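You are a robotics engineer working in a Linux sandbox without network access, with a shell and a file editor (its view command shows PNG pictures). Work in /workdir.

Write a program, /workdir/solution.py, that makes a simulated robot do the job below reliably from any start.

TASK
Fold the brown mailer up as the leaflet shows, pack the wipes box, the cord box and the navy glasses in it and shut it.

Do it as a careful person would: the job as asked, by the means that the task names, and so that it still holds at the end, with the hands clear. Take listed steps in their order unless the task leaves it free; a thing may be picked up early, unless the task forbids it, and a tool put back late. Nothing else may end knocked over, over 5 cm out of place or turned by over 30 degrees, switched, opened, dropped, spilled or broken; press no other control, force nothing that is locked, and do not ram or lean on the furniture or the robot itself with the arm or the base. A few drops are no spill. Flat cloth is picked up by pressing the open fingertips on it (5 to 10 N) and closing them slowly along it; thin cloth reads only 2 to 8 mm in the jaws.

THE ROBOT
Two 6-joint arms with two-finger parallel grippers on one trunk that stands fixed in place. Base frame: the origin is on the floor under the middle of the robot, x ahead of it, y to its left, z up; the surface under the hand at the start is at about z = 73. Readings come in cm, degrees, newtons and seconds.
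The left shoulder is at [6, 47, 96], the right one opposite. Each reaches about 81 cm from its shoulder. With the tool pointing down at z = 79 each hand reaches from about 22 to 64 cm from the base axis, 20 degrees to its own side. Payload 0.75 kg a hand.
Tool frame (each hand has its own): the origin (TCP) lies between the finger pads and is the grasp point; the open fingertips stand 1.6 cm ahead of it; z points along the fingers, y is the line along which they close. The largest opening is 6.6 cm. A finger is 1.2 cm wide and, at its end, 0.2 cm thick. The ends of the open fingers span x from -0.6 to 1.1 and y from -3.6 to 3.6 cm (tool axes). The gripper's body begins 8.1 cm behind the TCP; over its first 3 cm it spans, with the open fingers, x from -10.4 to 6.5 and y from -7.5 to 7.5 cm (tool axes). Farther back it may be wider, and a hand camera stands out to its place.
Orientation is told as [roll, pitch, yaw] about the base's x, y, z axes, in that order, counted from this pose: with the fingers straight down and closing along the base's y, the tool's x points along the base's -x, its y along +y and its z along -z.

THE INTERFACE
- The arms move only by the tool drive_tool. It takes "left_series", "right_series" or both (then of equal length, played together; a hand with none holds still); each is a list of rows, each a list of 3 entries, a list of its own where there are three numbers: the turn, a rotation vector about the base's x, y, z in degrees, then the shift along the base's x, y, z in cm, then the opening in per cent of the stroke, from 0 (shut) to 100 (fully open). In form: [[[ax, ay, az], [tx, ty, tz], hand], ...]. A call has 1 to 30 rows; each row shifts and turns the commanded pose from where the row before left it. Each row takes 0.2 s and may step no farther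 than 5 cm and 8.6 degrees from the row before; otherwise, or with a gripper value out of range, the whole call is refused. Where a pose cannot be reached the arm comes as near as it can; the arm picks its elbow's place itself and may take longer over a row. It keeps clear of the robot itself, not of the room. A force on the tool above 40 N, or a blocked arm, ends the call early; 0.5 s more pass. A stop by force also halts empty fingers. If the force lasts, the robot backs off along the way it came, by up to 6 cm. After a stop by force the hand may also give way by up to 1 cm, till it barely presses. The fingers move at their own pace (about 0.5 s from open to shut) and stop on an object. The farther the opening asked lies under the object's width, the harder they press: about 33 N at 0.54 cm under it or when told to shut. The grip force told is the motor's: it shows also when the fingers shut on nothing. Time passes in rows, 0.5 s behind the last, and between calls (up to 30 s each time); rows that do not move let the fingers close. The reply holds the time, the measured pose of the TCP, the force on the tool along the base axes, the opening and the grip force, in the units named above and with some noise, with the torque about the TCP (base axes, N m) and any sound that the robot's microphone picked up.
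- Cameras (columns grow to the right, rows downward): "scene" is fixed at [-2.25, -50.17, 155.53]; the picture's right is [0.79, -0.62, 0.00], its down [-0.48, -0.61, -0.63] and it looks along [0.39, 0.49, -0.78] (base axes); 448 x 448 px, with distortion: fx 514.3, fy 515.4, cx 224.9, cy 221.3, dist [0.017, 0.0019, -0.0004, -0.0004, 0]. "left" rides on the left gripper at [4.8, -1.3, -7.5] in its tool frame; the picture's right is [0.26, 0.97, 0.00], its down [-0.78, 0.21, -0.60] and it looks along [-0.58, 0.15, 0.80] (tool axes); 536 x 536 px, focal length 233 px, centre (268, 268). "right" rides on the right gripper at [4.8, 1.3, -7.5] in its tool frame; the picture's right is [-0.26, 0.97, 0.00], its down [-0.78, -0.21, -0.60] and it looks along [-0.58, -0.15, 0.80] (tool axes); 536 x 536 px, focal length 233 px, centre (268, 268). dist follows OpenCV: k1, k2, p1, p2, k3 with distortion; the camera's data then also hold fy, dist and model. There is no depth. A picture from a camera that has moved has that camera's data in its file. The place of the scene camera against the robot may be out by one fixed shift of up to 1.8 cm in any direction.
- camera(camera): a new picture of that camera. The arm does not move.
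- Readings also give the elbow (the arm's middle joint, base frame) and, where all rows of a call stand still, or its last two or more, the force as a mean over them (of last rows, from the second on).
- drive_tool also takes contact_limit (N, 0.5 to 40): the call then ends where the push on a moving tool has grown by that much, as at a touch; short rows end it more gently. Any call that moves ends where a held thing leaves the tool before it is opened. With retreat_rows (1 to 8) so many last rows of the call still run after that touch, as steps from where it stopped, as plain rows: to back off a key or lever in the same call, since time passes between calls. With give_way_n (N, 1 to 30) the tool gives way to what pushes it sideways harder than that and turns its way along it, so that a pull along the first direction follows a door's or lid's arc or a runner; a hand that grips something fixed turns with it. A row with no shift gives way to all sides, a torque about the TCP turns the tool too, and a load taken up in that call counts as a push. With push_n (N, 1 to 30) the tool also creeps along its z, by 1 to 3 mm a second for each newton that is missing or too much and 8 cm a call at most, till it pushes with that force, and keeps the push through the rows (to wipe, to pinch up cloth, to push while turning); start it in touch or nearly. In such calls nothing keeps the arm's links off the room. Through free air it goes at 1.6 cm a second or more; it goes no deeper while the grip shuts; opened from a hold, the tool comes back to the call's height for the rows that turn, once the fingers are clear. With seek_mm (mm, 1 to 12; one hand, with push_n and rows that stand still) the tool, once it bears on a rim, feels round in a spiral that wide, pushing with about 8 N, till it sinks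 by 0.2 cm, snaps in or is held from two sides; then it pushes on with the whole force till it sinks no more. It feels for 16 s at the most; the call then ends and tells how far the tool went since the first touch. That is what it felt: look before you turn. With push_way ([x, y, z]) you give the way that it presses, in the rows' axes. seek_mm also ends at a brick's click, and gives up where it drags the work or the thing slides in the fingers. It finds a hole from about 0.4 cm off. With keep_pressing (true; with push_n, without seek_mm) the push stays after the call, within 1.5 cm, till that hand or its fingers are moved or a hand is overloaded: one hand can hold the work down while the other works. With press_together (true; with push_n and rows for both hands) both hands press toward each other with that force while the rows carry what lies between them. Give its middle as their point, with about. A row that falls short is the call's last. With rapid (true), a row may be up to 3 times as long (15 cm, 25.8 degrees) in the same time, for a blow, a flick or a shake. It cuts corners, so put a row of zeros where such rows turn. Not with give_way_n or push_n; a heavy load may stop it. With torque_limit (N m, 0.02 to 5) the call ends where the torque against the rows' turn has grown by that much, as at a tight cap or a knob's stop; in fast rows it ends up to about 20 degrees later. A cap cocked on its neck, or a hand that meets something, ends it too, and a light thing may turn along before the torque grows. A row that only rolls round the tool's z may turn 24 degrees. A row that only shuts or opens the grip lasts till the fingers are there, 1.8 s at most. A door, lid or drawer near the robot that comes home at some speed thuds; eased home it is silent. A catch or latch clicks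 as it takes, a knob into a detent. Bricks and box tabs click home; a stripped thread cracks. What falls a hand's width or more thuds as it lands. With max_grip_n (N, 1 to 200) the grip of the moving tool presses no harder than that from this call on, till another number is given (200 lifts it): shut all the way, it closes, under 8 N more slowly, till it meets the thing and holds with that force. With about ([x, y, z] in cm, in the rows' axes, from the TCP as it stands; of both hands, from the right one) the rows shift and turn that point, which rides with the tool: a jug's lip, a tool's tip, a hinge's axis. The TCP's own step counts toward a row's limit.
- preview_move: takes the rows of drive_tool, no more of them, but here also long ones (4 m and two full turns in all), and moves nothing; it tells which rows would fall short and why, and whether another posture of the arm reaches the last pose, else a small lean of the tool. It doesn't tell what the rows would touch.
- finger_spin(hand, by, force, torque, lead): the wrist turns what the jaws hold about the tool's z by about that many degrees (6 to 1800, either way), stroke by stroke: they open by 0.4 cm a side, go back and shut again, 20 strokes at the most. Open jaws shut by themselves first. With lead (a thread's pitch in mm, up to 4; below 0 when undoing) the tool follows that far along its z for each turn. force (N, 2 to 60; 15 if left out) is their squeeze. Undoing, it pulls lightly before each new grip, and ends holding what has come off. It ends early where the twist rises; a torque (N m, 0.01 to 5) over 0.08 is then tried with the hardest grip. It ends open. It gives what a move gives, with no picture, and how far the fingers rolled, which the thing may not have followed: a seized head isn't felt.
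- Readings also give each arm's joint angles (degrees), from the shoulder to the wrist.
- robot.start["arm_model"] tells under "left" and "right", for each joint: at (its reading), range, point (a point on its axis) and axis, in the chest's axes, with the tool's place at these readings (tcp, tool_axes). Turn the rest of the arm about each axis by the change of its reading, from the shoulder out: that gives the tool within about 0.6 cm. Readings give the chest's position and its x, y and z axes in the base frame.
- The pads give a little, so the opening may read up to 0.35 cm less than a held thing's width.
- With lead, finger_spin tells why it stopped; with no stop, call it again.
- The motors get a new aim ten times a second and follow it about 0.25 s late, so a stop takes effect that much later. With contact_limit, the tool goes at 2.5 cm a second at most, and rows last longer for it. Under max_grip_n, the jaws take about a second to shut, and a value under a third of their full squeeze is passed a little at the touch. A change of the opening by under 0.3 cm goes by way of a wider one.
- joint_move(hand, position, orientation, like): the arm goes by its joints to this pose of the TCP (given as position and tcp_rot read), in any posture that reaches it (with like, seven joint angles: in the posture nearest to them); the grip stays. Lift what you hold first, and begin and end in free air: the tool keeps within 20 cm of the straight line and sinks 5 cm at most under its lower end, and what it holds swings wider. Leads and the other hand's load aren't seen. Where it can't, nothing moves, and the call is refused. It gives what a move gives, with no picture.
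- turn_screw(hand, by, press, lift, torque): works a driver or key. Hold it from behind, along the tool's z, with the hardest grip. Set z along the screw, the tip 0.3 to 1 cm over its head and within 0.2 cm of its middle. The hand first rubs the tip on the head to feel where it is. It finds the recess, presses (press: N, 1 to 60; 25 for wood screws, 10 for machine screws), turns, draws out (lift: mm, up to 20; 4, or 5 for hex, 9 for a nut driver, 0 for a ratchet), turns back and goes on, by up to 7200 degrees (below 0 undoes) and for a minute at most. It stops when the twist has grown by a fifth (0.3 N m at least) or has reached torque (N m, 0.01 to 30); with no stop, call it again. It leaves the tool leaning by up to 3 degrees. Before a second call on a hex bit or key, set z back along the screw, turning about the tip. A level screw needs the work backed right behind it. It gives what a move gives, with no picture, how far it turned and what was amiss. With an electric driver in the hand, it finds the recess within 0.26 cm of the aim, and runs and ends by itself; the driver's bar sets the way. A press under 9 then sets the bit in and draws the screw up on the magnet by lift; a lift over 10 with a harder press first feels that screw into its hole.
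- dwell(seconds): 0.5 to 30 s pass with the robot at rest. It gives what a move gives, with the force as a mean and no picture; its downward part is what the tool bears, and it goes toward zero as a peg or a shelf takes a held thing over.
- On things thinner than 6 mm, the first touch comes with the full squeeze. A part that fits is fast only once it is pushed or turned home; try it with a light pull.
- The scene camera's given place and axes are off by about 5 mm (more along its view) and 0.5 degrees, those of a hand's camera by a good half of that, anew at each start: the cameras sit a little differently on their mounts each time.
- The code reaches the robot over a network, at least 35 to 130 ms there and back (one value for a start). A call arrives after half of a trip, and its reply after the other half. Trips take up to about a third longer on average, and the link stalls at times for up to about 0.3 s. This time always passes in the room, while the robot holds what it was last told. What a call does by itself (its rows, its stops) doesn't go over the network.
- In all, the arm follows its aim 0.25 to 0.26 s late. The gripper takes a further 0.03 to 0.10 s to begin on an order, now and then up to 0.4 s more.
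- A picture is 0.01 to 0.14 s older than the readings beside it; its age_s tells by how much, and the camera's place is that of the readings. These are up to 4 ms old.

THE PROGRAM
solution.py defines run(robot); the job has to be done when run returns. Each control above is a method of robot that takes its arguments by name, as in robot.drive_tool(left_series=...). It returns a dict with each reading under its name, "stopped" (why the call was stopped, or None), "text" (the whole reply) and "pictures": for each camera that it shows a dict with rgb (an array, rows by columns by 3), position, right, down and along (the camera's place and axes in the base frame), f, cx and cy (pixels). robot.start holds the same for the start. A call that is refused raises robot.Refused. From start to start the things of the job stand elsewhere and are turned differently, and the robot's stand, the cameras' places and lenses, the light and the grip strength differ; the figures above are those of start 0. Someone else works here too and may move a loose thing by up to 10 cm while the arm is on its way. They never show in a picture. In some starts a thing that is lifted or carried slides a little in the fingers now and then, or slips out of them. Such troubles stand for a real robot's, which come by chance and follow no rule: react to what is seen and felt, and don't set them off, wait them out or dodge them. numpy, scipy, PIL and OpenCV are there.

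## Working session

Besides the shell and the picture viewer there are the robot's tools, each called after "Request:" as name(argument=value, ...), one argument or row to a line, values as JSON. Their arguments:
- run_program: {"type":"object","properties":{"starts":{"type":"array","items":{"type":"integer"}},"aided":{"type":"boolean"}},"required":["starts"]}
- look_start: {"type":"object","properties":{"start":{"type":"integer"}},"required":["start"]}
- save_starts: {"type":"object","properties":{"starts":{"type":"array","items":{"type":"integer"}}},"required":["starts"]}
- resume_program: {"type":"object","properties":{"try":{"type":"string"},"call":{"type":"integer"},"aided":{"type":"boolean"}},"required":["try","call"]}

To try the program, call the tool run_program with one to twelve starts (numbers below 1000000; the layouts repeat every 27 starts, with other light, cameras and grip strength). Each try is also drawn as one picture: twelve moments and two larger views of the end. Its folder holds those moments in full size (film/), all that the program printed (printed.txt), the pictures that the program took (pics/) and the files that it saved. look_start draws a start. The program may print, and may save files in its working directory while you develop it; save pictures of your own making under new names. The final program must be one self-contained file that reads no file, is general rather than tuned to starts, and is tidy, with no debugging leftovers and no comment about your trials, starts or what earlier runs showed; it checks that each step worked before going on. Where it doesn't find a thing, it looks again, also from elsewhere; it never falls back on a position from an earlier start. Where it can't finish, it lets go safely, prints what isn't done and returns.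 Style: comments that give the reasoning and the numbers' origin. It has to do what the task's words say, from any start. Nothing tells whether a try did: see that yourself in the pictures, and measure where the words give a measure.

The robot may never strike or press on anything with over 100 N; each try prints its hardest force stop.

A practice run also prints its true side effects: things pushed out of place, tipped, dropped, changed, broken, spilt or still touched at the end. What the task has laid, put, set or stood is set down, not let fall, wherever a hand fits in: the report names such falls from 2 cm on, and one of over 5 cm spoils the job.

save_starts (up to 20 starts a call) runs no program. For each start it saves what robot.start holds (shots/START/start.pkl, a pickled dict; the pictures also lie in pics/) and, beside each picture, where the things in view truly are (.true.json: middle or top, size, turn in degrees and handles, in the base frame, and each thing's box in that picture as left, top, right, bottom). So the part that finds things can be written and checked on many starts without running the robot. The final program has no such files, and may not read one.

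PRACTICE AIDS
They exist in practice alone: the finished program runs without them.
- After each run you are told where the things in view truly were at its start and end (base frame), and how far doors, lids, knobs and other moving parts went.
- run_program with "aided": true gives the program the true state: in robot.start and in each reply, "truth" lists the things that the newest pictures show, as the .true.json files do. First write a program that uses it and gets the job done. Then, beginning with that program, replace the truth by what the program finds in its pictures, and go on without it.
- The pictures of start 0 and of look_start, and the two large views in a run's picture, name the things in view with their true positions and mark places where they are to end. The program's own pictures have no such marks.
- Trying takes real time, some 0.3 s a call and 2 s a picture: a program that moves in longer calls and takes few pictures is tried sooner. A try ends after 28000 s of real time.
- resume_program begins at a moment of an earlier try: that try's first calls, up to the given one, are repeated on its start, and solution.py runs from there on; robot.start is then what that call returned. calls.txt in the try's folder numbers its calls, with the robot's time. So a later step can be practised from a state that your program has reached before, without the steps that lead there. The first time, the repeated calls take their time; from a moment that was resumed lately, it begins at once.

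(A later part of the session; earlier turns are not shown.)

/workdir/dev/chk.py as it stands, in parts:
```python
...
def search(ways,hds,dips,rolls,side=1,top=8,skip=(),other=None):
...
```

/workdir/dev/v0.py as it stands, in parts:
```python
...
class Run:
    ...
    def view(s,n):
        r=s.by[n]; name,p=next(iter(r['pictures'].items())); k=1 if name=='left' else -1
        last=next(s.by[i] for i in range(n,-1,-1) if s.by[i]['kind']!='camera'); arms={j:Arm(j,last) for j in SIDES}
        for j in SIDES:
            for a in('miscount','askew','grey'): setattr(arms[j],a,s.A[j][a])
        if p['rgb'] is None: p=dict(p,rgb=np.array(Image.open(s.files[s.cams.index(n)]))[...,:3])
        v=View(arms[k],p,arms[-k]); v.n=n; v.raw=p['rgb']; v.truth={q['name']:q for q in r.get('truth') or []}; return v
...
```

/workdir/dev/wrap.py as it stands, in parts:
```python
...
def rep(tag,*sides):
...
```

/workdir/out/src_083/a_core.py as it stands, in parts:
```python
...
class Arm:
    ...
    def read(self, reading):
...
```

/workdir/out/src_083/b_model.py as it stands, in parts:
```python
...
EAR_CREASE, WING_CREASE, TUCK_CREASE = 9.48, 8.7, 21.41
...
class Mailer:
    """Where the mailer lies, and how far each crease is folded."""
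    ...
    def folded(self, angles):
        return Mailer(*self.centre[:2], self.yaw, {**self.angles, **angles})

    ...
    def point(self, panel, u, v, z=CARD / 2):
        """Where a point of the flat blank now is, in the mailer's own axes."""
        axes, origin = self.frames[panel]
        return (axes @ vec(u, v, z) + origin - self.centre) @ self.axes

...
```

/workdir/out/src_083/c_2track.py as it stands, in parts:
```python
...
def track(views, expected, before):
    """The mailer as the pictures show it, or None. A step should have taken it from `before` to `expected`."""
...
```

```bash
cd /workdir && grep -h " berth " runs/083*/rep.txt | cut -d' ' -f3-7 | tr '\n' ' '; echo; ./r 83_36 "== move_aside.'wipes" 18; ./r 83_54 "== pack.'cord" 30 | grep -v hover; grep -c "route risk" runs/083*/rep.txt | tr '\n' ' '
```

```text
0.4 0.3 -2 front -3.6: 0.5 0.2 -1 front -4.2: 0.3 0.2 0 front -3.4: 0.2 0.2 -3 front -3.8: 0.1 0.1 -2 front -3.9: 0.1 0.1 -0 front -3.1: 0.1 0.0 -2 front -4.0: 0.2 0.1 -0 front -3.9: 0.1 0.5 -0 front -3.3: 0.3 0.5 -0 front -4.2: 0.6 0.3 3 front -3.1: 0.4 0.3 0 front -3.6: 0.0 0.1 1 front -4.0: 0.1 0.1 -1 front -3.6: 0.4 0.3 3 front -3.9: 0.3 0.0 -0 front -4.2: 0.2 0.1 -2 front -4.0: 0.2 0.3 -0 front -3.3: 0.2 0.2 1 front -4.2: 0.2 0.2 3 front -3.6: 0.2 0.1 -1 front -3.4: 0.1 0.3 1 front -4.1: 0.4 0.4 -1 front -3.3: 0.2 0.3 -1 front -3.4: 0.0 0.1 -0 front -4.0: 0.1 0.2 -0 front -3.8: 0.5 0.2 2 front -3.9: 0.0 0.6 1 front -4.0: 0.7 0.1 1 front -4.4: 0.0 0.1 -0 front -3.2: 0.2 0.0 -1 front -4.1: 0.3 0.2 -2 front -3.4: 0.4 0.3 2 front -3.7: 0.2 0.1 -1 front -4.1: 0.5 0.0 1 front -3.2: 0.6 0.4 1 front -3.8: 
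53 == move_aside('wipes box')) 0 t78 |
  55 wipes box at [ 63.4 -21.4] 92 err [0.   0.16] 1
55 aside Place(foot=([61., -22., 73.]), yaw=92): |
59 on top: r p[27.6 -35.2 1.2] e[-0.5 0. -0.9] F[1 0 0] g2.41 |
60 slid: r p[24.7 -35.8 0.6] e[-0.9 -0.2 -1.5] F[4 1 1] g2.41 |
  63 wipes box at [ 72.  -24.6] 106 err [ 0.05 -0.19] 1
63 == move_aside('wipes box')) 1 t96 |
  65 wipes box at [ 72.  -24.6] 106 err [ 0.05 -0.19] 1
65 aside Place(foot=([60., -24., 73.]), yaw=106): |
67 on top: r p[36.4 -39.2 2.3] e[0. -0. 0.1] F[-3 0 12] g2.41 |
68 slid: r p[24.4 -37.8 2.3] e[0. -0.2 0.1] F[6 1 8] g2.39 |
  71 wipes box at [ 59.8 -24.2] 106 err [ 0.06 -0.17] 1
71 == lift_lid(1,) 0 t116 |
74 dragged: l p[6.5 3.7 0.4] e[0.6 0.4 0. ] F[0 9 14] g0.0 r p[4.3 -20.3 0.4] e[0.1 -0. 0.1] F[2 4 10] g0.0 | M(31.7,4.8,-1.0)
82 look fit0.86 err(0.0,0.1,-0) : |
86 held: r p[10.2 1.3 0.5] e[0.2 0.2 0.1] F[-1 -2 26] g0.0 |
88 look fit0.90 err(-0.0,-0.0,-0) : |
91 touch: l p[18.1 8.3 0.7] e[0. -0.1 0.2] F[-7 5 9] g6.4 |
423 == pack('cord box',) 0 t859 |
  426 cord box at [60.2 19. ] 90 err [-0.12  0.01] 3
  429 cord box at [60.2 18.6] 90 err [-0.12 -0.39] 3
  432 cord box at [60.2 18.6] 90 err [-0.12 -0.39] 3
437 grip: l p[21.9 17.6 0.3] e[-0.1 0.2 -0.2] F[2 -1 0] g4.48 |
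  # 439 ['stopped in row 9 (left hand): the held thing left the tool; the commanded pose is now the measured one']
439 !! an arm was stopped t888 l p[10.7 19.5 8.9] e[0. 0. 0.] F[-3 2 0] g2.13 r p[1.2 -17.5 21.5] e[0. 0. 0.] F[1 0 -1] g6.61 |
447 look fit0.85 err(-0.1,0.1,0) tR-5 iR+5: |
447 == pack('cord box',) 1 t896 |
453 look fit0.85 err(-0.1,0.1,0) tR-5 iR+5: |
  455 cord box at [57.6 19.4] 106 err [ 0.08 -0.09] 0
  457 cord box at [57.6 19. ] 106 err [ 0.08 -0.49] 0
  459 cord box at [57.4 19.6] 110 err [-0.12  0.11] 4
464 grip: l p[19.1 18.7 0.3] e[-0.1 0.2 -0.2] F[3 -1 -1] g4.48 |
468 look fit0.81 err(-0.0,0.1,-0) tR-5 iR+5: |
472 set: l p[0.3 3.4 0.6] e[-0. 0.3 -0.3] F[-2 2 2] g4.45 |
  475 cord box at [39.2  4.2] 0 err [0.01 0.08] 2
475 berth 0.4 0.4 -1 front -3.3: |
483 look fit0.86 err(-0.0,0.1,0) tR-5 iR+5: |
483 == pack('navy glasses',) 0 t946 |
  486 navy glasses at [ 34.6 -34.4] 36 err [ 0.07 -0.13] 1
  488 navy glasses at [ 34.6 -34.4] 36 err [ 0.07 -0.13] 1
  490 navy glasses at [ 34.6 -34.4] 36 err [ 0.07 -0.13] 1
493 grip: r p[-1.7 -33. 0.9] e[0.3 0.2 0. ] F[-1 0 0] g4.48 |
runs/083_start36/rep.txt:0 runs/083_start44/rep.txt:0 runs/083_start49/rep.txt:0 runs/083_start50/rep.txt:0 runs/083_start51/rep.txt:0 runs/083_start52/rep.txt:0 runs/083_start53/rep.txt:0 runs/083_start54/rep.txt:0 runs/083_start55/rep.txt:0 runs/083_start56/rep.txt:0 runs/083_start57/rep.txt:0 runs/083_start58/rep.txt:0 
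```

```bash
cd /workdir && cat > dev/s37.py <<'EOF'
import glob,re,sys
for f in sorted(sum((glob.glob(f'/workdir/runs/{r}*/rep.txt') for r in sys.argv[1:]),[])):
    s=open(f).read()
    if '== shut_lid' not in s: continue
    s=s[s.index('== shut_lid'):].split('\n'); o=f[14:25]
    for l in s[1:7]:
        t=l.split()[1]
        if t=='held:': o+=' '+re.search(r'p\[.*?\]',l)[0]
        elif t=='look': o+=' '+re.search(r'err\(.*?\)',l)[0]
        elif t!='risk': m=re.search(r'wL=(\d+)',l); n=re.search(r'wR=(\d+)',l); F=re.search(r'F\[.*?\]',l); M=re.search(r'M\(.*?\)',l); o+=f" {t[:3]} {m[1] if m else '-'}"+(f"/R{n[1]}" if n else '')+(F[0] if t in('76:',) else '')
    print(o)
EOF
python3 dev/s37.py 078 083
```

```text
078_start38 p[-1.5 9. 7.2] err(-0.0,0.1,0) 112 - ent - 76: -F[1 -2 3] shu -
078_start40 p[-1.7 8.9 7.3] err(0.0,-0.0,0) 112 - ent 104 76: 112F[0 -3 9] shu -
078_start42 p[-1.9 9. 7.3] err(-0.1,0.0,0) 112 - ent 97 76: -F[0 -1 4] shu -
078_start43 p[-1.8 8.9 7.4] err(0.0,-0.0,0) 112 - 541 - ent 103 76: 98F[-1 -2 3]
078_start45 p[-1.7 8.8 7.3] err(0.1,0.0,0) 112 - ent 101 76: 97F[0 -2 3] shu -
078_start46 p[-1.6 8.8 7.4] err(-0.0,-0.1,1) 112 101 ent 110 76: 116F[0 0 6] shu 98
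078_start47 p[-1.6 8.9 7.3] err(0.1,-0.0,0) 112 - ent 102 76: 106F[0 -1 3] shu 98
078_start48 p[-1.5 8.9 7.3] err(-0.1,-0.0,0) 112 - ent 100 76: 98F[0 -2 4] shu -
078_start49 p[-1.5 8.8 7.3] err(-0.1,0.0,0) 112 99 ent 105 76: 98F[0 1 5] shu -
083_start36 p[-1.7 8.9 7.3] err(-0.0,0.0,-0) 112 - ent 103 76: 95F[1 -1 4] shu -
083_start44 p[-1.8 9. 7.4] err(-0.1,-0.1,-0) 112 - ent 102 76: 97F[0 -3 4] shu -
083_start49 p[-1.7 8.7 7.3] err(-0.1,-0.0,-0) 112 104 ent 118 76: 132F[-1 -5 13] shu 144/R99
083_start50 p[-1.6 9. 7.3] err(-0.1,0.0,0) 112 - ent 100 76: 96F[0 -3 3] shu -
083_start51 p[-1.7 9. 7.3] err(-0.1,0.1,0) 112 - ent 102 76: 95F[-1 -3 3] shu -
083_start52 p[-1.6 8.9 7.3] err(-0.2,-0.1,-0) 112 - ent 102 76: 106F[-1 -4 7] shu 97
083_start53 p[-1.6 8.8 7.3] err(-0.2,-0.0,1) 112 - ent 102 76: 98F[0 -4 3] shu -
083_start54 p[-1.6 9. 7.2] err(-0.1,0.1,1) 112 - ent - 76: -F[-1 -2 3] shu -
083_start55 p[-2. 8.9 7.3] err(-0.0,-0.0,0) 112 - ent 102 76: 98F[0 -2 6] shu -
083_start56 p[-1.6 8.9 7.3] err(-0.0,-0.0,0) 112 - ent 102 76: 97F[0 -2 4] shu -
083_start57 p[-1.6 8.9 7.3] err(-0.0,-0.1,0) 112 - ent 119 76: 96F[0 -3 4] shu -
083_start58 p[-1.8 8.9 7.2] err(-0.1,-0.0,1) 112 - ent 102 76: 125F[0 -3 9] shu 97
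```

```bash
cd /workdir && cat > dev/s38.py <<'EOF'
exec(open('/workdir/dev/v0.py').read())
DEV_TRACK=lambda l:0
for run in ['83_49','78_49','83_36','83_44','83_50','83_51','83_52','83_53','83_57','83_58','78_38','78_45']:
    R=Run(run); l=R.looks[-1]; f=l['found'][3]; t=l['true'][3]; V=[R.view(n) for n in l['views']]
    E=Mailer(*l['expected']).folded({'back':91,'lid':91.5,'tuck':88}); m=track(V,E,Mailer(*l['before']))
    z=lambda a:Mailer(0,0,0,a).point('lid',TUCK_CREASE,0)[2]
    print(run,'true %.1f %.1f %.2f found %.1f %.1f %.2f new %.1f %.1f %.2f tuck %.0f'%(t['back'],t['lid'],z(t),f['back'],f['lid'],z(f),m.angles['back'],m.angles['lid'],z(m.angles),m.angles['tuck']))
EOF
python3 dev/s38.py
```

```text
83_49 true 91.2 85.6 7.00 found 92.0 85.3 6.92 new 92.0 85.1 6.96 tuck 89
78_49 true 86.7 86.7 7.58 found 88.8 85.6 7.42 new 89.0 85.4 7.42 tuck 86
83_36 true 91.2 91.4 6.00 found 91.6 87.4 6.62 new 91.6 87.4 6.61 tuck 87
83_44 true 91.2 91.4 6.00 found 91.6 87.4 6.61 new 91.7 87.5 6.57 tuck 88
83_50 true 91.2 91.4 6.00 found 91.7 87.6 6.57 new 91.7 87.6 6.57 tuck 88
83_51 true 91.2 91.4 6.00 found 91.9 87.4 6.57 new 91.9 87.5 6.56 tuck 88
83_52 true 91.2 91.4 6.00 found 91.6 87.9 6.53 new 91.6 87.9 6.53 tuck 77
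83_53 true 91.2 91.4 6.00 found 91.8 87.8 6.51 new 91.8 87.8 6.53 tuck 88
83_57 true 91.2 91.4 6.00 found 91.5 88.3 6.49 new 91.5 88.2 6.50 tuck 83
83_58 true 91.2 91.4 6.00 found 91.5 87.7 6.59 new 91.4 87.6 6.62 tuck 88
78_38 true 91.2 91.5 5.98 found 91.8 87.2 6.61 new 91.8 87.3 6.60 tuck 88
78_45 true 91.2 91.4 6.00 found 91.7 87.5 6.59 new 91.7 87.5 6.58 tuck 88
```

```bash
cd /workdir && ls src dev && wc -l src/*.py && cat mk && cat src/d_4shut.py
```

```text
dev:
an.py
c1.py
c2.py
cal.pkl
cal1.py
cal2.py
cal3.py
calls.py
chk.py
d_job_059.bak
d_job_060.bak
d_job_065.bak
d_job_066.bak
dry.py
dry2.py
e01.py
e02.py
e03.py
e04.py
e05.py
e06.py
e07.py
e08.py
e09.py
e10.py
e11.py
e12.py
e13.py
e14.py
e15.py
e16.py
e17.py
e18.py
e19.py
e20.py
e21.py
e22.py
e23.py
e24.py
e25.py
e26.py
e27.py
e28.py
e29.py
e30.py
e31.py
e32.py
e33.py
e34.py
e35.py
e36.py
e37.py
e40.py
e50.py
e51.py
e52.py
e53.py
e54.py
e55.py
ed.py
fit0.py
gen_cal.py
geo.py
jb.py
lay.py
layouts.pkl
lib0.py
lib1.py
low.py
mask.pkl
mont.py
old
s20.py
s21.py
s22.py
s23.py
s24.py
s25.py
s26.py
s27.py
s28.py
s29.py
s30.py
s31.py
s32.py
s33.py
s34.py
s35.py
s36.py
s37.py
s38.py
summ.py
t1.py
t10.py
t11.py
t2.py
t20.py
t21.py
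t22.py
t23.py
t3.py
t4.py
t5.py
t6.py
t7.py
t8.py
t9.py
thing.py
tr.py
u.py
v0.py
walls.py
work.pkl
wrap.py

src:
a_core.py
b_model.py
c_1view.py
c_2track.py
c_3things.py
d_1hands.py
d_2fold.py
d_3pack.py
d_4shut.py
   347 src/a_core.py
   145 src/b_model.py
   224 src/c_1view.py
   198 src/c_2track.py
   107 src/c_3things.py
   246 src/d_1hands.py
   368 src/d_2fold.py
   328 src/d_3pack.py
   176 src/d_4shut.py
  2139 total
#!/bin/bash
# mk eNN [RUN_START CALL]
cat src/[a-y]_*.py dev/tr.py dev/wrap.py dev/$1.py > solution.py
if [ -n "$2" ]; then python3 - "$2" "$3" >> solution.py <<'Q'
import sys,pickle,glob,base64,zlib
r=(sys.argv[1]+'_*').split('_'); n=int(sys.argv[2])
S=pickle.load(open(glob.glob('runs/%03d_start%s/states.pkl'%(int(r[0]),r[1]))[0],'rb'))
print(f'N0={n}\nSTATE={base64.b64encode(S[n])!r}' if n in S else f'N0={n}')
if n not in S: print('NO STATE',sorted(S),file=sys.stderr)
Q
fi
python3 -c "compile(open('solution.py').read(),'s','exec')"


# ---------------------------------------------------------------- shutting

class Job(Packer):
    def __init__(self, robot):
        super().__init__(robot)
        self.undone = ["folding the mailer", *(f"packing the {thing.name}" for thing in THINGS), "shutting the lid"]

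    def on_tuck(self, side, **angles):
        return self.mailer.folded(angles).on(side, "tuck", (25.0, 4.6), tool_axes(vec(-sin(12), -cos(12), 0), X))

    def on_wing(self, side, angle):
        return self.mailer.folded({("wing", LEFT): angle}).on(
            side, ("wing", LEFT), (15.7, 11.6), tool_axes(vec(-sin(55), -cos(55), 0), Y))

    def clip(self, side, angle, behind, out=0.0, radius=3.4, **angles):
        """One fingertip on a wing that stands at an angle, the other behind the lid."""
        _, v, z = Mailer(0, 0, 0, {("wing", LEFT): angle}).point(("wing", LEFT), 0, WING_CREASE + radius, 0)
        return self.mailer.folded(angles).on(side, "lid", (16.6, v + out + 0.1, (z - behind) / 2),
                                             tool_axes(vec(-sin(30), -cos(30), 0), X), z + behind)

    def pinch(self, side, pose):
        self.travel({side: pose._replace(gap=3.5)}, 7, 0.25)
        self.go({side: pose}, rest=2, max_grip_n=200)
        rep('pinch', side)
        if self.arms[side].opening < CARD / 3:
            raise Trouble("the fingers missed the card")

    def let_go(self, side):
        pose = self.arms[side].goal._replace(gap=3.0, push=np.zeros(3))
        self.go({side: pose}, rest=2)
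        self.go({side: backed(pose, 7)}, free=True)
        rep('let go')

    def crease_tuck(self, side, attempt):
        """Twist the tuck flap over. The other hand holds the lid by a wing, or the box would swing up."""
        start = self.mailer.angles["tuck"]
        self.pinch(-side, self.on_wing(-side, self.mailer.angles["wing", -side]))
        self.pinch(side, self.on_tuck(side))
        self.go({side: [self.on_tuck(side, tuck=angle) for angle in np.linspace(start, 118 + 4 * attempt, 8)]})
        rep('tuck', side)
        self.go({side: [self.on_tuck(side, tuck=angle) for angle in (100, 85, 70, 56)]})
        self.let_go(side)
        self.let_go(-side)
        self.look({"tuck": 55})

    def fold_wing(self, side, lower, attempt):
        """Twist a wing half way, then clip it flat on the lid so that it stays square.

        With `lower`, the clip then also swings the lid down and back, which leaves it leaning forward.
        """
        start = self.mailer.angles["wing", side]
        self.pinch(-side, self.on_tuck(-side))
        if start < 35:
            self.pinch(side, self.on_wing(side, start))
            self.go({side: [self.on_wing(side, angle) for angle in (*np.linspace(start, 96, 6), 80, 62, 48)]})
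            self.let_go(side)
            start = 48
        self.mailer = self.mailer.folded({("wing", side): start})
        radius = np.interp(start, (55, 80), (3.4, 5.8))
        self.travel({side: self.clip(side, start - 5, np.interp(start, (55, 80), (1.5, 0.6)), 4, radius)}, 0, 0.3)
        self.place({side: self.clip(side, start - 5, 1.5, 1)}, within=0.2)
        self.go({side: [self.clip(side, angle, 1.5) for angle in (50, 70, 90, 105)]}, pace=0.5)
        rep('105', side)
        self.go({side: [self.clip(side, angle, 0.0) for angle in (125, 145, 160, 168)]}, pace=0.3)
        self.go({side: self.clip(side, 170, 0.0)._replace(gap=0.0)}, rest=8 + 6 * attempt, max_grip_n=12)
        rep('clip', side)
        lid = self.mailer.angles["lid"]
        if lower:
            self.let_go(-side)
            way = [self.clip(side, 170, 0.0, lid=angle)._replace(gap=0.0, push=-2 * Z)
                   for angle in (*np.linspace(lid, 58, 6), 46, 35, 24)]
            self.go({side: way[:6]})
            rep('58', side)
            self.go({side: way[6:]})
            lid = 24
        self.go({side: [self.clip(side, *stage, lid=lid) for stage in (
            (160, 0.1, 0, 3.4), (140, 0.3, 0, 4.4), (110, 0.5, 0, 5.8), (90, 0.6, 1, 5.8), (90, 0.6, 7, 5.8))]},
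            pace=0.7, free=True)
        if not lower:
            self.let_go(-side)
        self.look({("wing", side): 95, "lid": lid})

    def on_lid(self, side, lid, force):
        point = self.mailer.folded({"lid": lid}).point("lid", TUCK_CREASE - 4.2, 1.0, 0)
        return self.mailer.pose(side, point, rot_y(np.interp(lid, (68, 85), (0, 12))) @ aim(-90, 62), 6.0, -force * Z, (0, 3.0, 0))

    def hold_wall(self, side):
        """Hold the box down by the top of a side wall, ahead of where the wing comes down."""
        axes, point = aim(-90, 38), (-1.7, 9.55)
        pose = self.mailer.pose(side, (*point, WALL + CARD), axes, 4.6, spot=lowest_spot(axes, 0))
        self.travel({side: shifted(pose, 0.8 * Z)}, 4, 0.12)
        self.go({side: [pose, pose._replace(push=-18 * Z)]}, pace=0.5)
        self.holds[side] = point
        rep('held', side)
        self.glance()

    def enter_tuck(self, side):
        """Pinch over the ridge of lid and tuck flap, and steer the flap in behind the front wall."""
        def ridge(tuck, lid, gap=6.0, pitch=0.0, force=0.0, clear=0.0):
            near = self.mailer.folded({"tuck": tuck, "lid": lid}).point("tuck", TUCK_CREASE + 3.4, 1.0, -clear)
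            push = force * vec(-cos(lid + tuck), 0, -sin(lid + tuck) - 0.3)
            return self.mailer.pose(side, near, rot_y(-pitch) @ aim(-90, 62 + 0.35 * pitch), gap, push, (0, -gap / 2, 0))

        self.hold_wall(-side)
        tuck, lid = self.mailer.angles["tuck"], self.mailer.angles["lid"]
        self.travel({side: ridge(tuck, lid, clear=1.0)}, 2, 0.2)
        self.go({side: [ridge(tuck, lid), ridge(tuck + 15, 42, force=1.5), ridge(95, 46, force=3), ridge(112, 48, force=4)]},
                pace=0.4, rest=1, max_grip_n=200)
        rep('112', side)
        self.go({side: [ridge(118, 54, 4.6, 14, 4), ridge(118, 60, 4.3, 20, 3), ridge(116, 66, 4.3, 24, 3)]},
                pace=0.3, turn_pace=3, rest=1)
        rep('entered', side)
        # The lid has to be held down before the pinch opens, or the flap springs out again.
        self.go({side: [self.arms[side].goal._replace(push=self.mailer.axes @ vec(1.5, 0, -7)),
                        self.on_lid(side, 68, 7), self.on_lid(side, 76, 6)]}, pace=0.5, rest=1)
        rep('76', side)
        self.go({-side: backed(self.arms[-side].goal, 5)}, pace=1, free=True)
        self.holds.clear()

    def shut_lid(self, side, attempt):
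        """Press the lid shut, once the tuck flap is behind the front wall."""
        lid = self.mailer.angles["lid"]
        if lid < 66:
            self.enter_tuck(side)
        else:
            self.travel({side: shifted(self.on_lid(side, lid, 0), Z)}, 3, 0.3)
        self.work({side: [self.on_lid(side, 85, 6), self.on_lid(side, 91, 8 + 2 * attempt)]}, pace=0.5, rest=2)
        rep('shut', side)
        self.go({side: shifted(self.on_lid(side, 91, 0), 6 * Z)}, pace=1, free=True)
        self.look({"back": 90, "lid": 90, "tuck": 90})

    def is_shut(self):
        """The lid is level to within 0.6 cm at its front, and the tuck flap points down."""
        angles = self.mailer.angles
        return angles["back"] + angles["lid"] > 176.5 and angles["tuck"] > 70

    def shut(self):
        """Steps 6 and 7 of the leaflet: wings and tuck flap folded, lid shut."""
        self.until(lambda angles: angles["tuck"] > 42, self.crease_tuck, RIGHT)
        self.until(lambda angles: angles["wing", LEFT] > 85, self.fold_wing, LEFT, False)
        self.until(lambda angles: angles["wing", RIGHT] > 85 and angles["lid"] > 10, self.fold_wing, RIGHT, True)
        # The lowered lid is in the way of dragging, and one hand reaches it well within 4 cm of the spot.
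        if np.linalg.norm(self.mailer.centre[:2] - self.spot) < 4 and abs(self.mailer.yaw) < 12:
            self.spot = None
        self.until(lambda _: self.is_shut(), self.shut_lid, RIGHT)

    def do(self):
        self.fold_tray(*self.make_room(self.survey()))
        self.undone.pop(0)
        self.holds.clear()
        self.look()
        for thing in THINGS:
            self.until(lambda _: thing not in self.places, self.pack, thing)
            self.undone.pop(0)
        self.shut()
        self.undone.pop(0)

    def stand_clear(self):
        """Let go, and lift both hands well away from the work."""
        self.withdraw()
        for side, arm in self.arms.items():
            raised = at_height(arm.goal, max(arm.goal.tip[2] - TABLE, 16))
            self.rig.move({side: [shifted(raised, 4 * side * Y), shifted(raised, 10 * side * Y)]}, free=True)


def run(robot):
    job = Job(robot)
    try:
        job.do()
    except (Trouble, robot.Refused) as trouble:
        print(f"Stopped because {trouble}. Not done: {', '.join(job.undone)}.")
        job.stand_clear()
    else:
        print("The mailer is folded, packed and shut.")
```

```bash
cd /workdir && cat src/a_core.py src/b_model.py
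```

```text
import itertools
import re
from collections import namedtuple
from functools import cache, cached_property

import cv2
import numpy as np
from scipy.linalg import block_diag
from scipy.optimize import least_squares
from scipy.spatial import KDTree
from scipy.spatial.transform import Rotation

# ---------------------------------------------------------------- geometry
# Lengths are in cm, angles in degrees and forces in newtons throughout.

X, Y, Z = np.eye(3)
LEFT, RIGHT = 1, -1
SIDES = (LEFT, RIGHT)
NAME = {LEFT: "left", RIGHT: "right"}


class Trouble(Exception):
    """A step could not be done; the text says which."""


def vec(*values):
    return np.array(values, float)


def unit(v):
    return np.asarray(v, float) / np.linalg.norm(v)


def sin(angle):
    return np.sin(np.radians(angle))


def cos(angle):
    return np.cos(np.radians(angle))


def atan2(y, x):
    return np.degrees(np.arctan2(y, x))


def wrap(angle, period=360.0):
    return (angle + period / 2) % period - period / 2


def rot_x(a):
    c, s = cos(a), sin(a)
    return np.array([[1, 0, 0], [0, c, -s], [0, s, c]])


def rot_y(a):
    c, s = cos(a), sin(a)
    return np.array([[c, 0, s], [0, 1, 0], [-s, 0, c]])


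def rot_z(a):
    c, s = cos(a), sin(a)
    return np.array([[c, -s, 0], [s, c, 0], [0, 0, 1]])


def turn(rotation_vector):
    return Rotation.from_rotvec(rotation_vector, degrees=True).as_matrix()


def turn_of(matrix):
    return Rotation.from_matrix(matrix).as_rotvec(degrees=True)


def tool_axes(along, x_hint):
    """The tool's axes with the fingers along a direction and x as near to a hint as can be."""
    z = unit(along)
    x = unit(x_hint - z * (x_hint @ z))
    return np.column_stack([x, np.cross(z, x), z])


# ---------------------------------------------------------------- the arms
# Link lengths and joint ranges are those of robot.start["arm_model"].

ELBOW = vec(5.955, 0, 30)
FOREARM, HAND = 30.0, 19.97
TIP = 1.6                       # the fingertips stand this far ahead of the TCP
STROKE = 6.6
FLANGE = np.array([[0, 0, 1.0], [0, 1, 0], [-1, 0, 0]])
JOINT_LOW, JOINT_HIGH = vec(-175, -104, 2, -175, -105, -175), vec(175, 70, 178, 175, 126, 175)
# The joints are springs with friction. Measured as command minus reading: degrees lost to
# friction, degrees of sag per N m of weight, and degrees given per N m from outside.
FRICTION = vec(0.29, 0.62, 0.43, 0.04, 0.08, 0.24)
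SAG = vec(0, -0.11, -0.24, -1.2, -0.6, -0.8)
GIVE = vec(0.6, 0.22, 0.25, 0.72, 0.72, 1.0)

# A hand's goal: the point between the fingertips, the tool's axes, the opening, the force to exert.
Pose = namedtuple("Pose", "tip axes gap push", defaults=(np.zeros(3),))


def shoulder(side):
    return vec(6, 47 * side, 96)


def chain(side, q):
    """TCP, tool axes, and a point and the axis of each joint, at the joint angles q."""
    waist = rot_z(q[0])
    upper = waist @ rot_y(q[1])
    fore = upper @ rot_y(q[2] - 90)
    rolled = fore @ rot_x(q[3])
    hand = rolled @ rot_y(q[4]) @ rot_x(q[5])
    root = shoulder(side)
    elbow = root + upper @ ELBOW
    wrist = elbow + fore[:, 0] * FOREARM
    points = np.array([root, root, elbow, wrist, wrist, wrist])
    axes = np.array([Z, waist[:, 1], waist[:, 1], fore[:, 0], rolled[:, 1], hand[:, 0]])
    return wrist + hand[:, 0] * HAND, hand @ FLANGE, points, axes


def solve_joints(side, tcp, axes, near=None):
    """The joint angles for a pose: with the wrist bent down, or the way that is nearer to `near`."""
    reach = tcp - axes[:, 2] * HAND - shoulder(side)
    upper, bend = np.linalg.norm(ELBOW), atan2(ELBOW[0], ELBOW[2])
    span = min(np.linalg.norm(reach), upper + FOREARM - 1e-6)
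    lift = np.degrees(np.arccos((upper ** 2 + span ** 2 - FOREARM ** 2) / (2 * upper * span)))
    inner = np.degrees(np.arccos((upper ** 2 + FOREARM ** 2 - span ** 2) / (2 * upper * FOREARM)))
    arm = vec(atan2(reach[1], reach[0]), atan2(np.hypot(*reach[:2]), reach[2]) - lift - bend,
              180 - inner + bend)
    w = (rot_z(arm[0]) @ rot_y(arm[1] + arm[2] - 90)).T @ axes @ FLANGE.T
    wrist = vec(atan2(w[1, 0], -w[2, 0]), atan2(np.hypot(w[1, 0], w[2, 0]), w[0, 0]),
                atan2(w[0, 1], w[0, 2]))
    flipped = wrap(wrist * vec(1, -1, 1) + vec(180, 0, 180))
    if near is not None and abs(flipped - near[3:]).sum() < abs(wrist - near[3:]).sum():
        wrist = flipped
    return np.r_[arm, wrist]


def hand_parts(side, pose):
    """The hand as convex pieces, each by its corners: fingers, rail, motor block, camera, wrist."""
    def block(x, y, z):
        return np.array(list(itertools.product(x, y, z)), float)

    half = pose.gap / 2
    # Distance behind the tip, half width and thickness of a finger, as the cameras show them.
    finger = np.vstack([block((-width, width), (half, half + thickness), (-back,))
                        for back, width, thickness in ((0, 0.55, 0.2), (4, 1.7, 2.1), (6.6, 2.7, 2.85), (9.3, 2.8, 2.85))])
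    parts = (finger, finger * (1, -1, 1), block((-3, 3), (-7.5, 7.5), (-9.5, -13.6)),
             block((-10.8, -3), (-2.1, 2.1), (-10.6, -16.1)),
             block((3, 6.6), vec(-0.9, 0.9) - 1.3 * side, (-8.7, -11.1)), block((-3.2, 3), (-3, 3), (-13.6, -23.6)))
    return [part @ pose.axes.T + pose.tip for part in parts]


def skin(parts):
    """Points on convex pieces, about a centimetre and a half apart."""
    share = np.linspace(0, 1, 9)[:, None, None, None]
    points = np.vstack(parts + [(part[:, None] * share + part * (1 - share)).reshape(-1, 3) for part in parts])
    return points[np.unique(np.round(points / 1.6), axis=0, return_index=True)[1]]


@cache
def hand_skin(side, gap):
    return skin(hand_parts(side, Pose(np.zeros(3), np.eye(3), gap)))


def hand_points(side, pose):
    return hand_skin(side, round(pose.gap)) @ pose.axes.T + pose.tip


def backed(pose, distance):
    """The pose drawn back along the fingers, with no force."""
    return pose._replace(tip=pose.tip - pose.axes[:, 2] * distance, push=np.zeros(3))


def shifted(pose, shift):
    return pose._replace(tip=pose.tip + shift, push=np.zeros(3))


def end_of(path):
    return path if isinstance(path, Pose) else path[-1]


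class Arm:
    """Turns true poses into the commands that bring a soft, slightly miscounted arm there."""

    def __init__(self, side, reading):
        self.side, self.name = side, NAME[side]
        self.miscount = np.zeros(6)     # true joint angles minus read ones
        self.askew = np.zeros(6)        # turn and shift of the camera on its mount
        self.grey = np.full(3, 140.0)   # the bare table's colour to that camera
        self.drag = np.zeros(6)         # which way each joint last moved, from -1 to 1
        self.read(reading)
        self.goal = self.pose()
        self.resume()

    def read(self, reading):
        angles = np.delete(reading[self.name + "_joint angles"], 2).astype(float)
        angles[[0, 3, 5]] *= -self.side
        self.read_tcp = vec(*reading[self.name + "_position"])
        self.read_axes = Rotation.from_euler(
            "xyz", reading[self.name + "_tcp_rot"], degrees=True).as_matrix() @ np.diag([-1, 1, -1])
        self.joints = solve_joints(self.side, self.read_tcp, self.read_axes, angles)
        self.opening = reading[self.name + "_opening"]
        self.force = vec(*reading.get(self.name + "_mean force", reading[self.name + "_wrist_force"]))

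    def pose(self):
        """Where the hand truly is."""
        tcp, axes = chain(self.side, self.joints + self.miscount)[:2]
        return Pose(tcp + axes[:, 2] * TIP, axes, self.opening)

    def miss(self, pose):
        return np.linalg.norm(self.pose().tip - pose.tip)

    def is_free(self):
        """In free air a hand reads under 5 N, unless friction shows in that; 7 N push it off by 0.5 cm or more."""
        return np.linalg.norm(self.force) < 7 or self.miss(self.goal) < 0.4

    def resume(self, push=np.zeros(3)):
        """Plan on from where the hand is, exerting that force."""
        self.goal = self.pose()._replace(gap=self.goal.gap, push=push)
        self.planned = self.joints
        self.command = self.command_for(self.joints, push)

    def joints_for(self, pose, near=None):
        tcp = pose.tip - pose.axes[:, 2] * TIP
        return solve_joints(self.side, tcp, pose.axes, near) - self.miscount

    def slack(self, pose):
        """How many degrees the joints keep from their ends, and the wrist from its dead point."""
        q = self.joints_for(pose)
        return min((q - JOINT_LOW).min(), (JOINT_HIGH - q).min(), q[2] - 14, q[4] - 14)

    def command_for(self, q, push):
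        tcp, axes, points, pivots = chain(self.side, q)
        # Weight (N), centre and last carrying joint of the upper arm, the forearm and the hand.
        links = ((7.7, points[1] + 0.75 * (points[2] - points[1]), 1),
                 (7.3, points[2] + pivots[3] * 18.8, 2), (7.0, points[3] + axes @ vec(-2.2, 0, 9.8), 5))
        weight = sum((np.cross(centre - points, -load * Z) * pivots).sum(1) * (np.arange(6) <= last)
                     for load, centre, last in links) / 100
        outside = (np.cross(tcp + axes[:, 2] * TIP - points, push) * pivots).sum(1) / 100
        return chain(self.side, q + SAG * weight + FRICTION * self.drag + GIVE * outside)[:2]

    def step(self, pose):
        """The turn and shift of the command that take the hand on to a pose close by."""
        q = self.joints_for(pose, self.planned)
        self.drag = np.clip(self.drag + (q - self.planned) / 0.06, -1, 1)
        before, self.command = self.command, self.command_for(q, pose.push)
        self.planned, self.goal = q, pose
        return turn_of(self.command[1] @ before[1].T), self.command[0] - before[0]

    def between(self, a, b, share):
        """A pose on the straight way from a to b.

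        Wide turns follow the joints, which keeps the wrist clear of its dead point.
        """
        spin = turn_of(b.axes @ a.axes.T)
        axes = turn(spin * share) @ a.axes
        if self.swing(a, b) > 30:
            first, last = self.joints_for(a), self.joints_for(b)
            axes = chain(self.side, first + (last - first) * share + self.miscount)[1]
        return Pose(a.tip + (b.tip - a.tip) * share, axes, a.gap + (b.gap - a.gap) * share,
                    a.push + (b.push - a.push) * share)

    def swing(self, a, b):
        """How far the joint that turns most has to turn from a to b."""
        return abs(self.joints_for(b) - self.joints_for(a)).max()


class Rig:
    """Both arms, moved together along lists of poses."""

    def __init__(self, robot):
        self.robot = robot
        self.arms = {side: Arm(side, robot.start) for side in SIDES}
        self.clicks = 0
        self.loads = {}     # for a hand that carries a thing, points on that thing in the hand's axes

    def move(self, paths, pace=3.0, turn_pace=7.0, rest=0, free=False, **options):
        """Follow paths {side: poses} in step, at `pace` cm a row. False if the robot stopped short.

        With free, the hands end in free air, and their readings correct the planning.
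        """
        paths = {side: [self.arms[side].goal, *([path] if isinstance(path, Pose) else path)]
                 for side, path in paths.items()}
        stages = []
        for index in range(1, max(map(len, paths.values()))):
            legs = {side: (path + path[-1:] * index)[index - 1:index + 1] for side, path in paths.items()}
            count = int(max(max(np.linalg.norm(b.tip - a.tip) / pace, np.linalg.norm(b.push - a.push) / 8,
                                self.arms[side].swing(a, b) / turn_pace)
                            for side, (a, b) in legs.items())) + 1
            stages += [{side: self.arms[side].between(a, b, k / count) for side, (a, b) in legs.items()}
                       for k in range(1, count + 1)]
        stages += stages[-1:] * rest
        while stages:
            stages = self.play(stages, options)
        if stages is None:
            return False
        if free:
            loose = [side for side in paths if self.arms[side].is_free()]
            for side in loose:
                self.arms[side].resume()
            return len(loose) == len(paths)
        return True

    def play(self, stages, options):
        """Send as many stages as fit in one call. Gives those that remain, None if the way is barred."""
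        rows, owners = {side: [] for side in stages[0]}, []
        for number, stage in enumerate(stages, 1):
            steps = {side: self.arms[side].step(pose) for side, pose in stage.items()}
            # A row may hold 8.6 degrees and 5 cm at the most, and a call 30 rows.
            parts = int(max(max(np.linalg.norm(spin) / 8.4, np.linalg.norm(shift) / 4.8)
                            for spin, shift in steps.values())) + 1
            for side, (spin, shift) in steps.items():
                opening = float(np.clip(stage[side].gap / STROKE * 100, 0, 100))
                rows[side] += [[(spin / parts).tolist(), (shift / parts).tolist(), opening]] * parts
            owners += [number] * parts
            if len(owners) > 26:
                break
        reply = self.robot.drive_tool(**{NAME[side] + "_series": rows[side] for side in rows}, **options)
        self.clicks += reply["text"].count("click")
        still = {side: (arm.read_tcp, arm.read_axes) for side, arm in self.arms.items()
                 if all(np.linalg.norm(row[1]) < 0.01 for row in rows.get(side, ()))}
        for arm in self.arms.values():
            arm.read(reply)
        # A stop resets the commands of both hands, a pose out of reach that of the one.
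        goals = {side: arm.goal for side, arm in self.arms.items()}
        reset = [arm for arm in self.arms.values()
                 if reply["stopped"] or arm.name + " hand out of reach" in reply["text"]]
        for arm in reset:
            arm.resume(-arm.force)
            arm.command = still.get(arm.side, arm.command)
        # Card that gives way between the fingers is taken for a lost load: both hands then go on.
        slid = re.search(r"stopped in row (\d+).*held thing left", reply["text"])
        if slid and self.loads:
            self.loads.clear()
        elif slid:
            number = owners[min(int(slid[1]), len(owners)) - 1]
            return [{**goals, **stage} for stage in stages[min(number, len(stages) - 1):]]
        return None if reset else stages[owners[-1]:]

    def place(self, paths, within=0.1, **options):
        """Move through free air, and correct until the readings agree with the last poses."""
        ends = {side: end_of(path) for side, path in paths.items()}
        for _ in range(3):
            if not self.move(paths, free=True, **options):
                return False
            paths = {side: end for side, end in ends.items() if self.arms[side].miss(end) > within}
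            if not paths:
                break
        return all(self.arms[side].miss(end) < 1.2 for side, end in paths.items())


# ---------------------------------------------------------------- the mailer
# Its own axes: u toward the lid, v to the left, z up, from the middle of the base on the table.
# The outlines were measured on pictures of the flat blank.

TABLE = 73.0
CARD = 0.3
HALF_DEPTH, HALF_WIDTH = 5.15, 9.83     # the base's creases
WALL = 6.3                              # from a wall's foot crease to its top
EAR_CREASE, WING_CREASE, TUCK_CREASE = 9.48, 8.7, 21.41
SIDE_END = 22.9                         # the free edge of an inner wall

# A panel hangs on its parent by a crease that lies `at` from the middle in the direction `out`.
Panel = namedtuple("Panel", "parent out at outline")


def cut_blank():
    def box(u0, u1, v):
        return np.array([(u0, -v), (u1, -v), (u1, v), (u0, v)], float)

    panels = {
        # The base's angle is how far the lid's weight tips the whole blank backward.
        "base": Panel(None, -X, -HALF_DEPTH, box(-HALF_DEPTH, HALF_DEPTH, HALF_WIDTH)),
        "front": Panel("base", -X, HALF_DEPTH, box(-11.47, -HALF_DEPTH, EAR_CREASE)),
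        "back": Panel("base", X, HALF_DEPTH, box(HALF_DEPTH, 11.45, EAR_CREASE)),
        "lid": Panel("back", X, 11.45, box(11.45, TUCK_CREASE, WING_CREASE)),
        "tuck": Panel("lid", X, TUCK_CREASE, np.array([
            (TUCK_CREASE, -8.25), (25.3, -8.25), (26.55, -7.7), (27.08, -6.3),
            (27.08, 6.3), (26.55, 7.7), (25.3, 8.25), (TUCK_CREASE, 8.25)])),
    }
    ear = np.array([(5.45, EAR_CREASE), (11.25, EAR_CREASE), (11.12, 11.7), (9.68, 14.25), (5.45, 14.25)])
    for side in SIDES:
        for name, parent, at, outline in (
                ("back ear", "back", EAR_CREASE, ear),
                ("front ear", "front", EAR_CREASE, ear[::-1] * (-1, 1)),
                ("outer", "base", HALF_WIDTH, [(-5.28, HALF_WIDTH), (5.28, HALF_WIDTH), (5.28, 16.12), (-5.28, 16.12)]),
                ("top", ("outer", side), 16.12, [(-4.85, 16.12), (4.85, 16.12), (4.85, 16.82), (-4.85, 16.82)]),
                ("inner", ("top", side), 16.82, [(-4.85, 16.82), (4.85, 16.82), (4.58, SIDE_END), (-4.58, SIDE_END)]),
                ("wing", "lid", WING_CREASE, [(11.7, WING_CREASE), (20.8, WING_CREASE), (18.83, 14.07),
                                              (15.95, 14.07), (13.9, 12.67), (12.35, 10.85)])):
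            panels[name, side] = Panel(parent, Y * side, at, (np.array(outline) * (1, side))[::side])
    return panels


PANELS = cut_blank()
SLABS = {name: np.array([(*corner, z) for corner in panel.outline for z in (0, CARD)]) for name, panel in PANELS.items()}


@cache
def borders(name):
    """The outward normal of each edge of a panel, and the edge's distance from the origin."""
    outline = PANELS[name].outline
    edges = np.roll(outline, -1, 0) - outline
    normals = edges[:, ::-1] * (1, -1) / np.linalg.norm(edges, axis=1)[:, None]
    return normals, (outline * normals).sum(1, keepdims=True)


def beyond(name, points):
    """How far points of the flat blank lie outside a panel; below zero within it."""
    normals, distances = borders(name)
    return (normals @ points[:, :2].T - distances).max(0)


def strip(side):
    """The three panels that are rolled into a side wall."""
    return ("outer", side), ("top", side), ("inner", side)


class Mailer:
    """Where the mailer lies, and how far each crease is folded."""

    def __init__(self, x, y, yaw, angles=None):
        self.centre, self.yaw, self.axes = vec(x, y, TABLE), yaw, rot_z(yaw)
        self.angles = {**dict.fromkeys(PANELS, 0.0), **(angles or {})}

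    def folded(self, angles):
        return Mailer(*self.centre[:2], self.yaw, {**self.angles, **angles})

    def toward(self, x, y, share):
        """The mailer a share of the way to lying square at a place."""
        return Mailer(*(self.centre[:2] * (1 - share) + vec(x, y) * share), self.yaw * (1 - share), self.angles)

    @cached_property
    def frames(self):
        """For each panel, the turn and shift that take it from the flat blank to its place."""
        frames = {}
        for name, panel in PANELS.items():
            angle = self.angles[name]
            fold = rot_y(-angle * panel.out[0]) if panel.out[0] else rot_x(angle * panel.out[1])
            pivot = panel.out * panel.at + Z * CARD / 2
            axes, origin = frames.get(panel.parent, (self.axes, self.centre))
            frames[name] = axes @ fold, origin + axes @ (pivot - fold @ pivot)
        return frames

    def point(self, panel, u, v, z=CARD / 2):
        """Where a point of the flat blank now is, in the mailer's own axes."""
        axes, origin = self.frames[panel]
        return (axes @ vec(u, v, z) + origin - self.centre) @ self.axes

    def corners(self):
        """For each panel, the corners of both its faces."""
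        return [SLABS[name] @ axes.T + origin for name, (axes, origin) in self.frames.items()]

    def distance(self, points):
        """How near the nearest of the points comes to the card."""
        nearest = np.inf
        for name, (axes, origin) in self.frames.items():
            flat = (points - origin) @ axes
            nearest = min(nearest, np.hypot(np.maximum(beyond(name, flat), 0), flat[:, 2] - CARD / 2).min())
        return nearest - CARD / 2

    def pose(self, side, point, axes, gap=0.0, push=(0, 0, 0), spot=(0, 0, 0)):
        """A hand's pose from the mailer's axes, given for the left hand and mirrored for the right.

        `spot` is the part of the hand that is to be at the point, from between the fingertips.
        """
        mirror = np.diag([1.0, side, 1.0])
        frame = self.axes @ mirror
        return Pose(self.centre + frame @ (vec(*point) - axes @ vec(*spot)), frame @ axes @ mirror,
                    gap, frame @ vec(*push))

    def on(self, side, panel, point, axes, gap=0.0, push=(0, 0, 0)):
        """The same for a hand that rides on a panel: point and axes are those on the flat blank."""
        fold = self.axes.T @ self.frames[panel][0]
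        return self.pose(side, self.point(panel, *point), fold @ axes, gap, push)


def aim(heading, dip, roll=0.0):
    """Tool axes with the fingers toward a heading, dipped below the level, closing on the level.

    The camera is then under the hand and its motor block on top; `roll` turns about the fingers.
    """
    return rot_z(heading) @ rot_y(dip) @ FLANGE @ rot_z(roll)


# ---------------------------------------------------------------- the things to pack

# Size, height of what shows from above, and place in the tray: the boxes side by side, the glasses across them.
Thing = namedtuple("Thing", "name size top berth")
WIPES = Thing("wipes box", (7.5, 5.0, 1.6), 1.6, (0.3, -3.1, CARD))
CORD = Thing("cord box", (7.0, 4.5, 1.6), 1.6, (0.3, 3.1, CARD))
GLASSES = Thing("navy glasses", (13.7, 4.7, 2.7), 2.05, (0.4, 0.0, CARD + 1.6))
THINGS = (WIPES, CORD, GLASSES)
Place = namedtuple("Place", "foot yaw")
```

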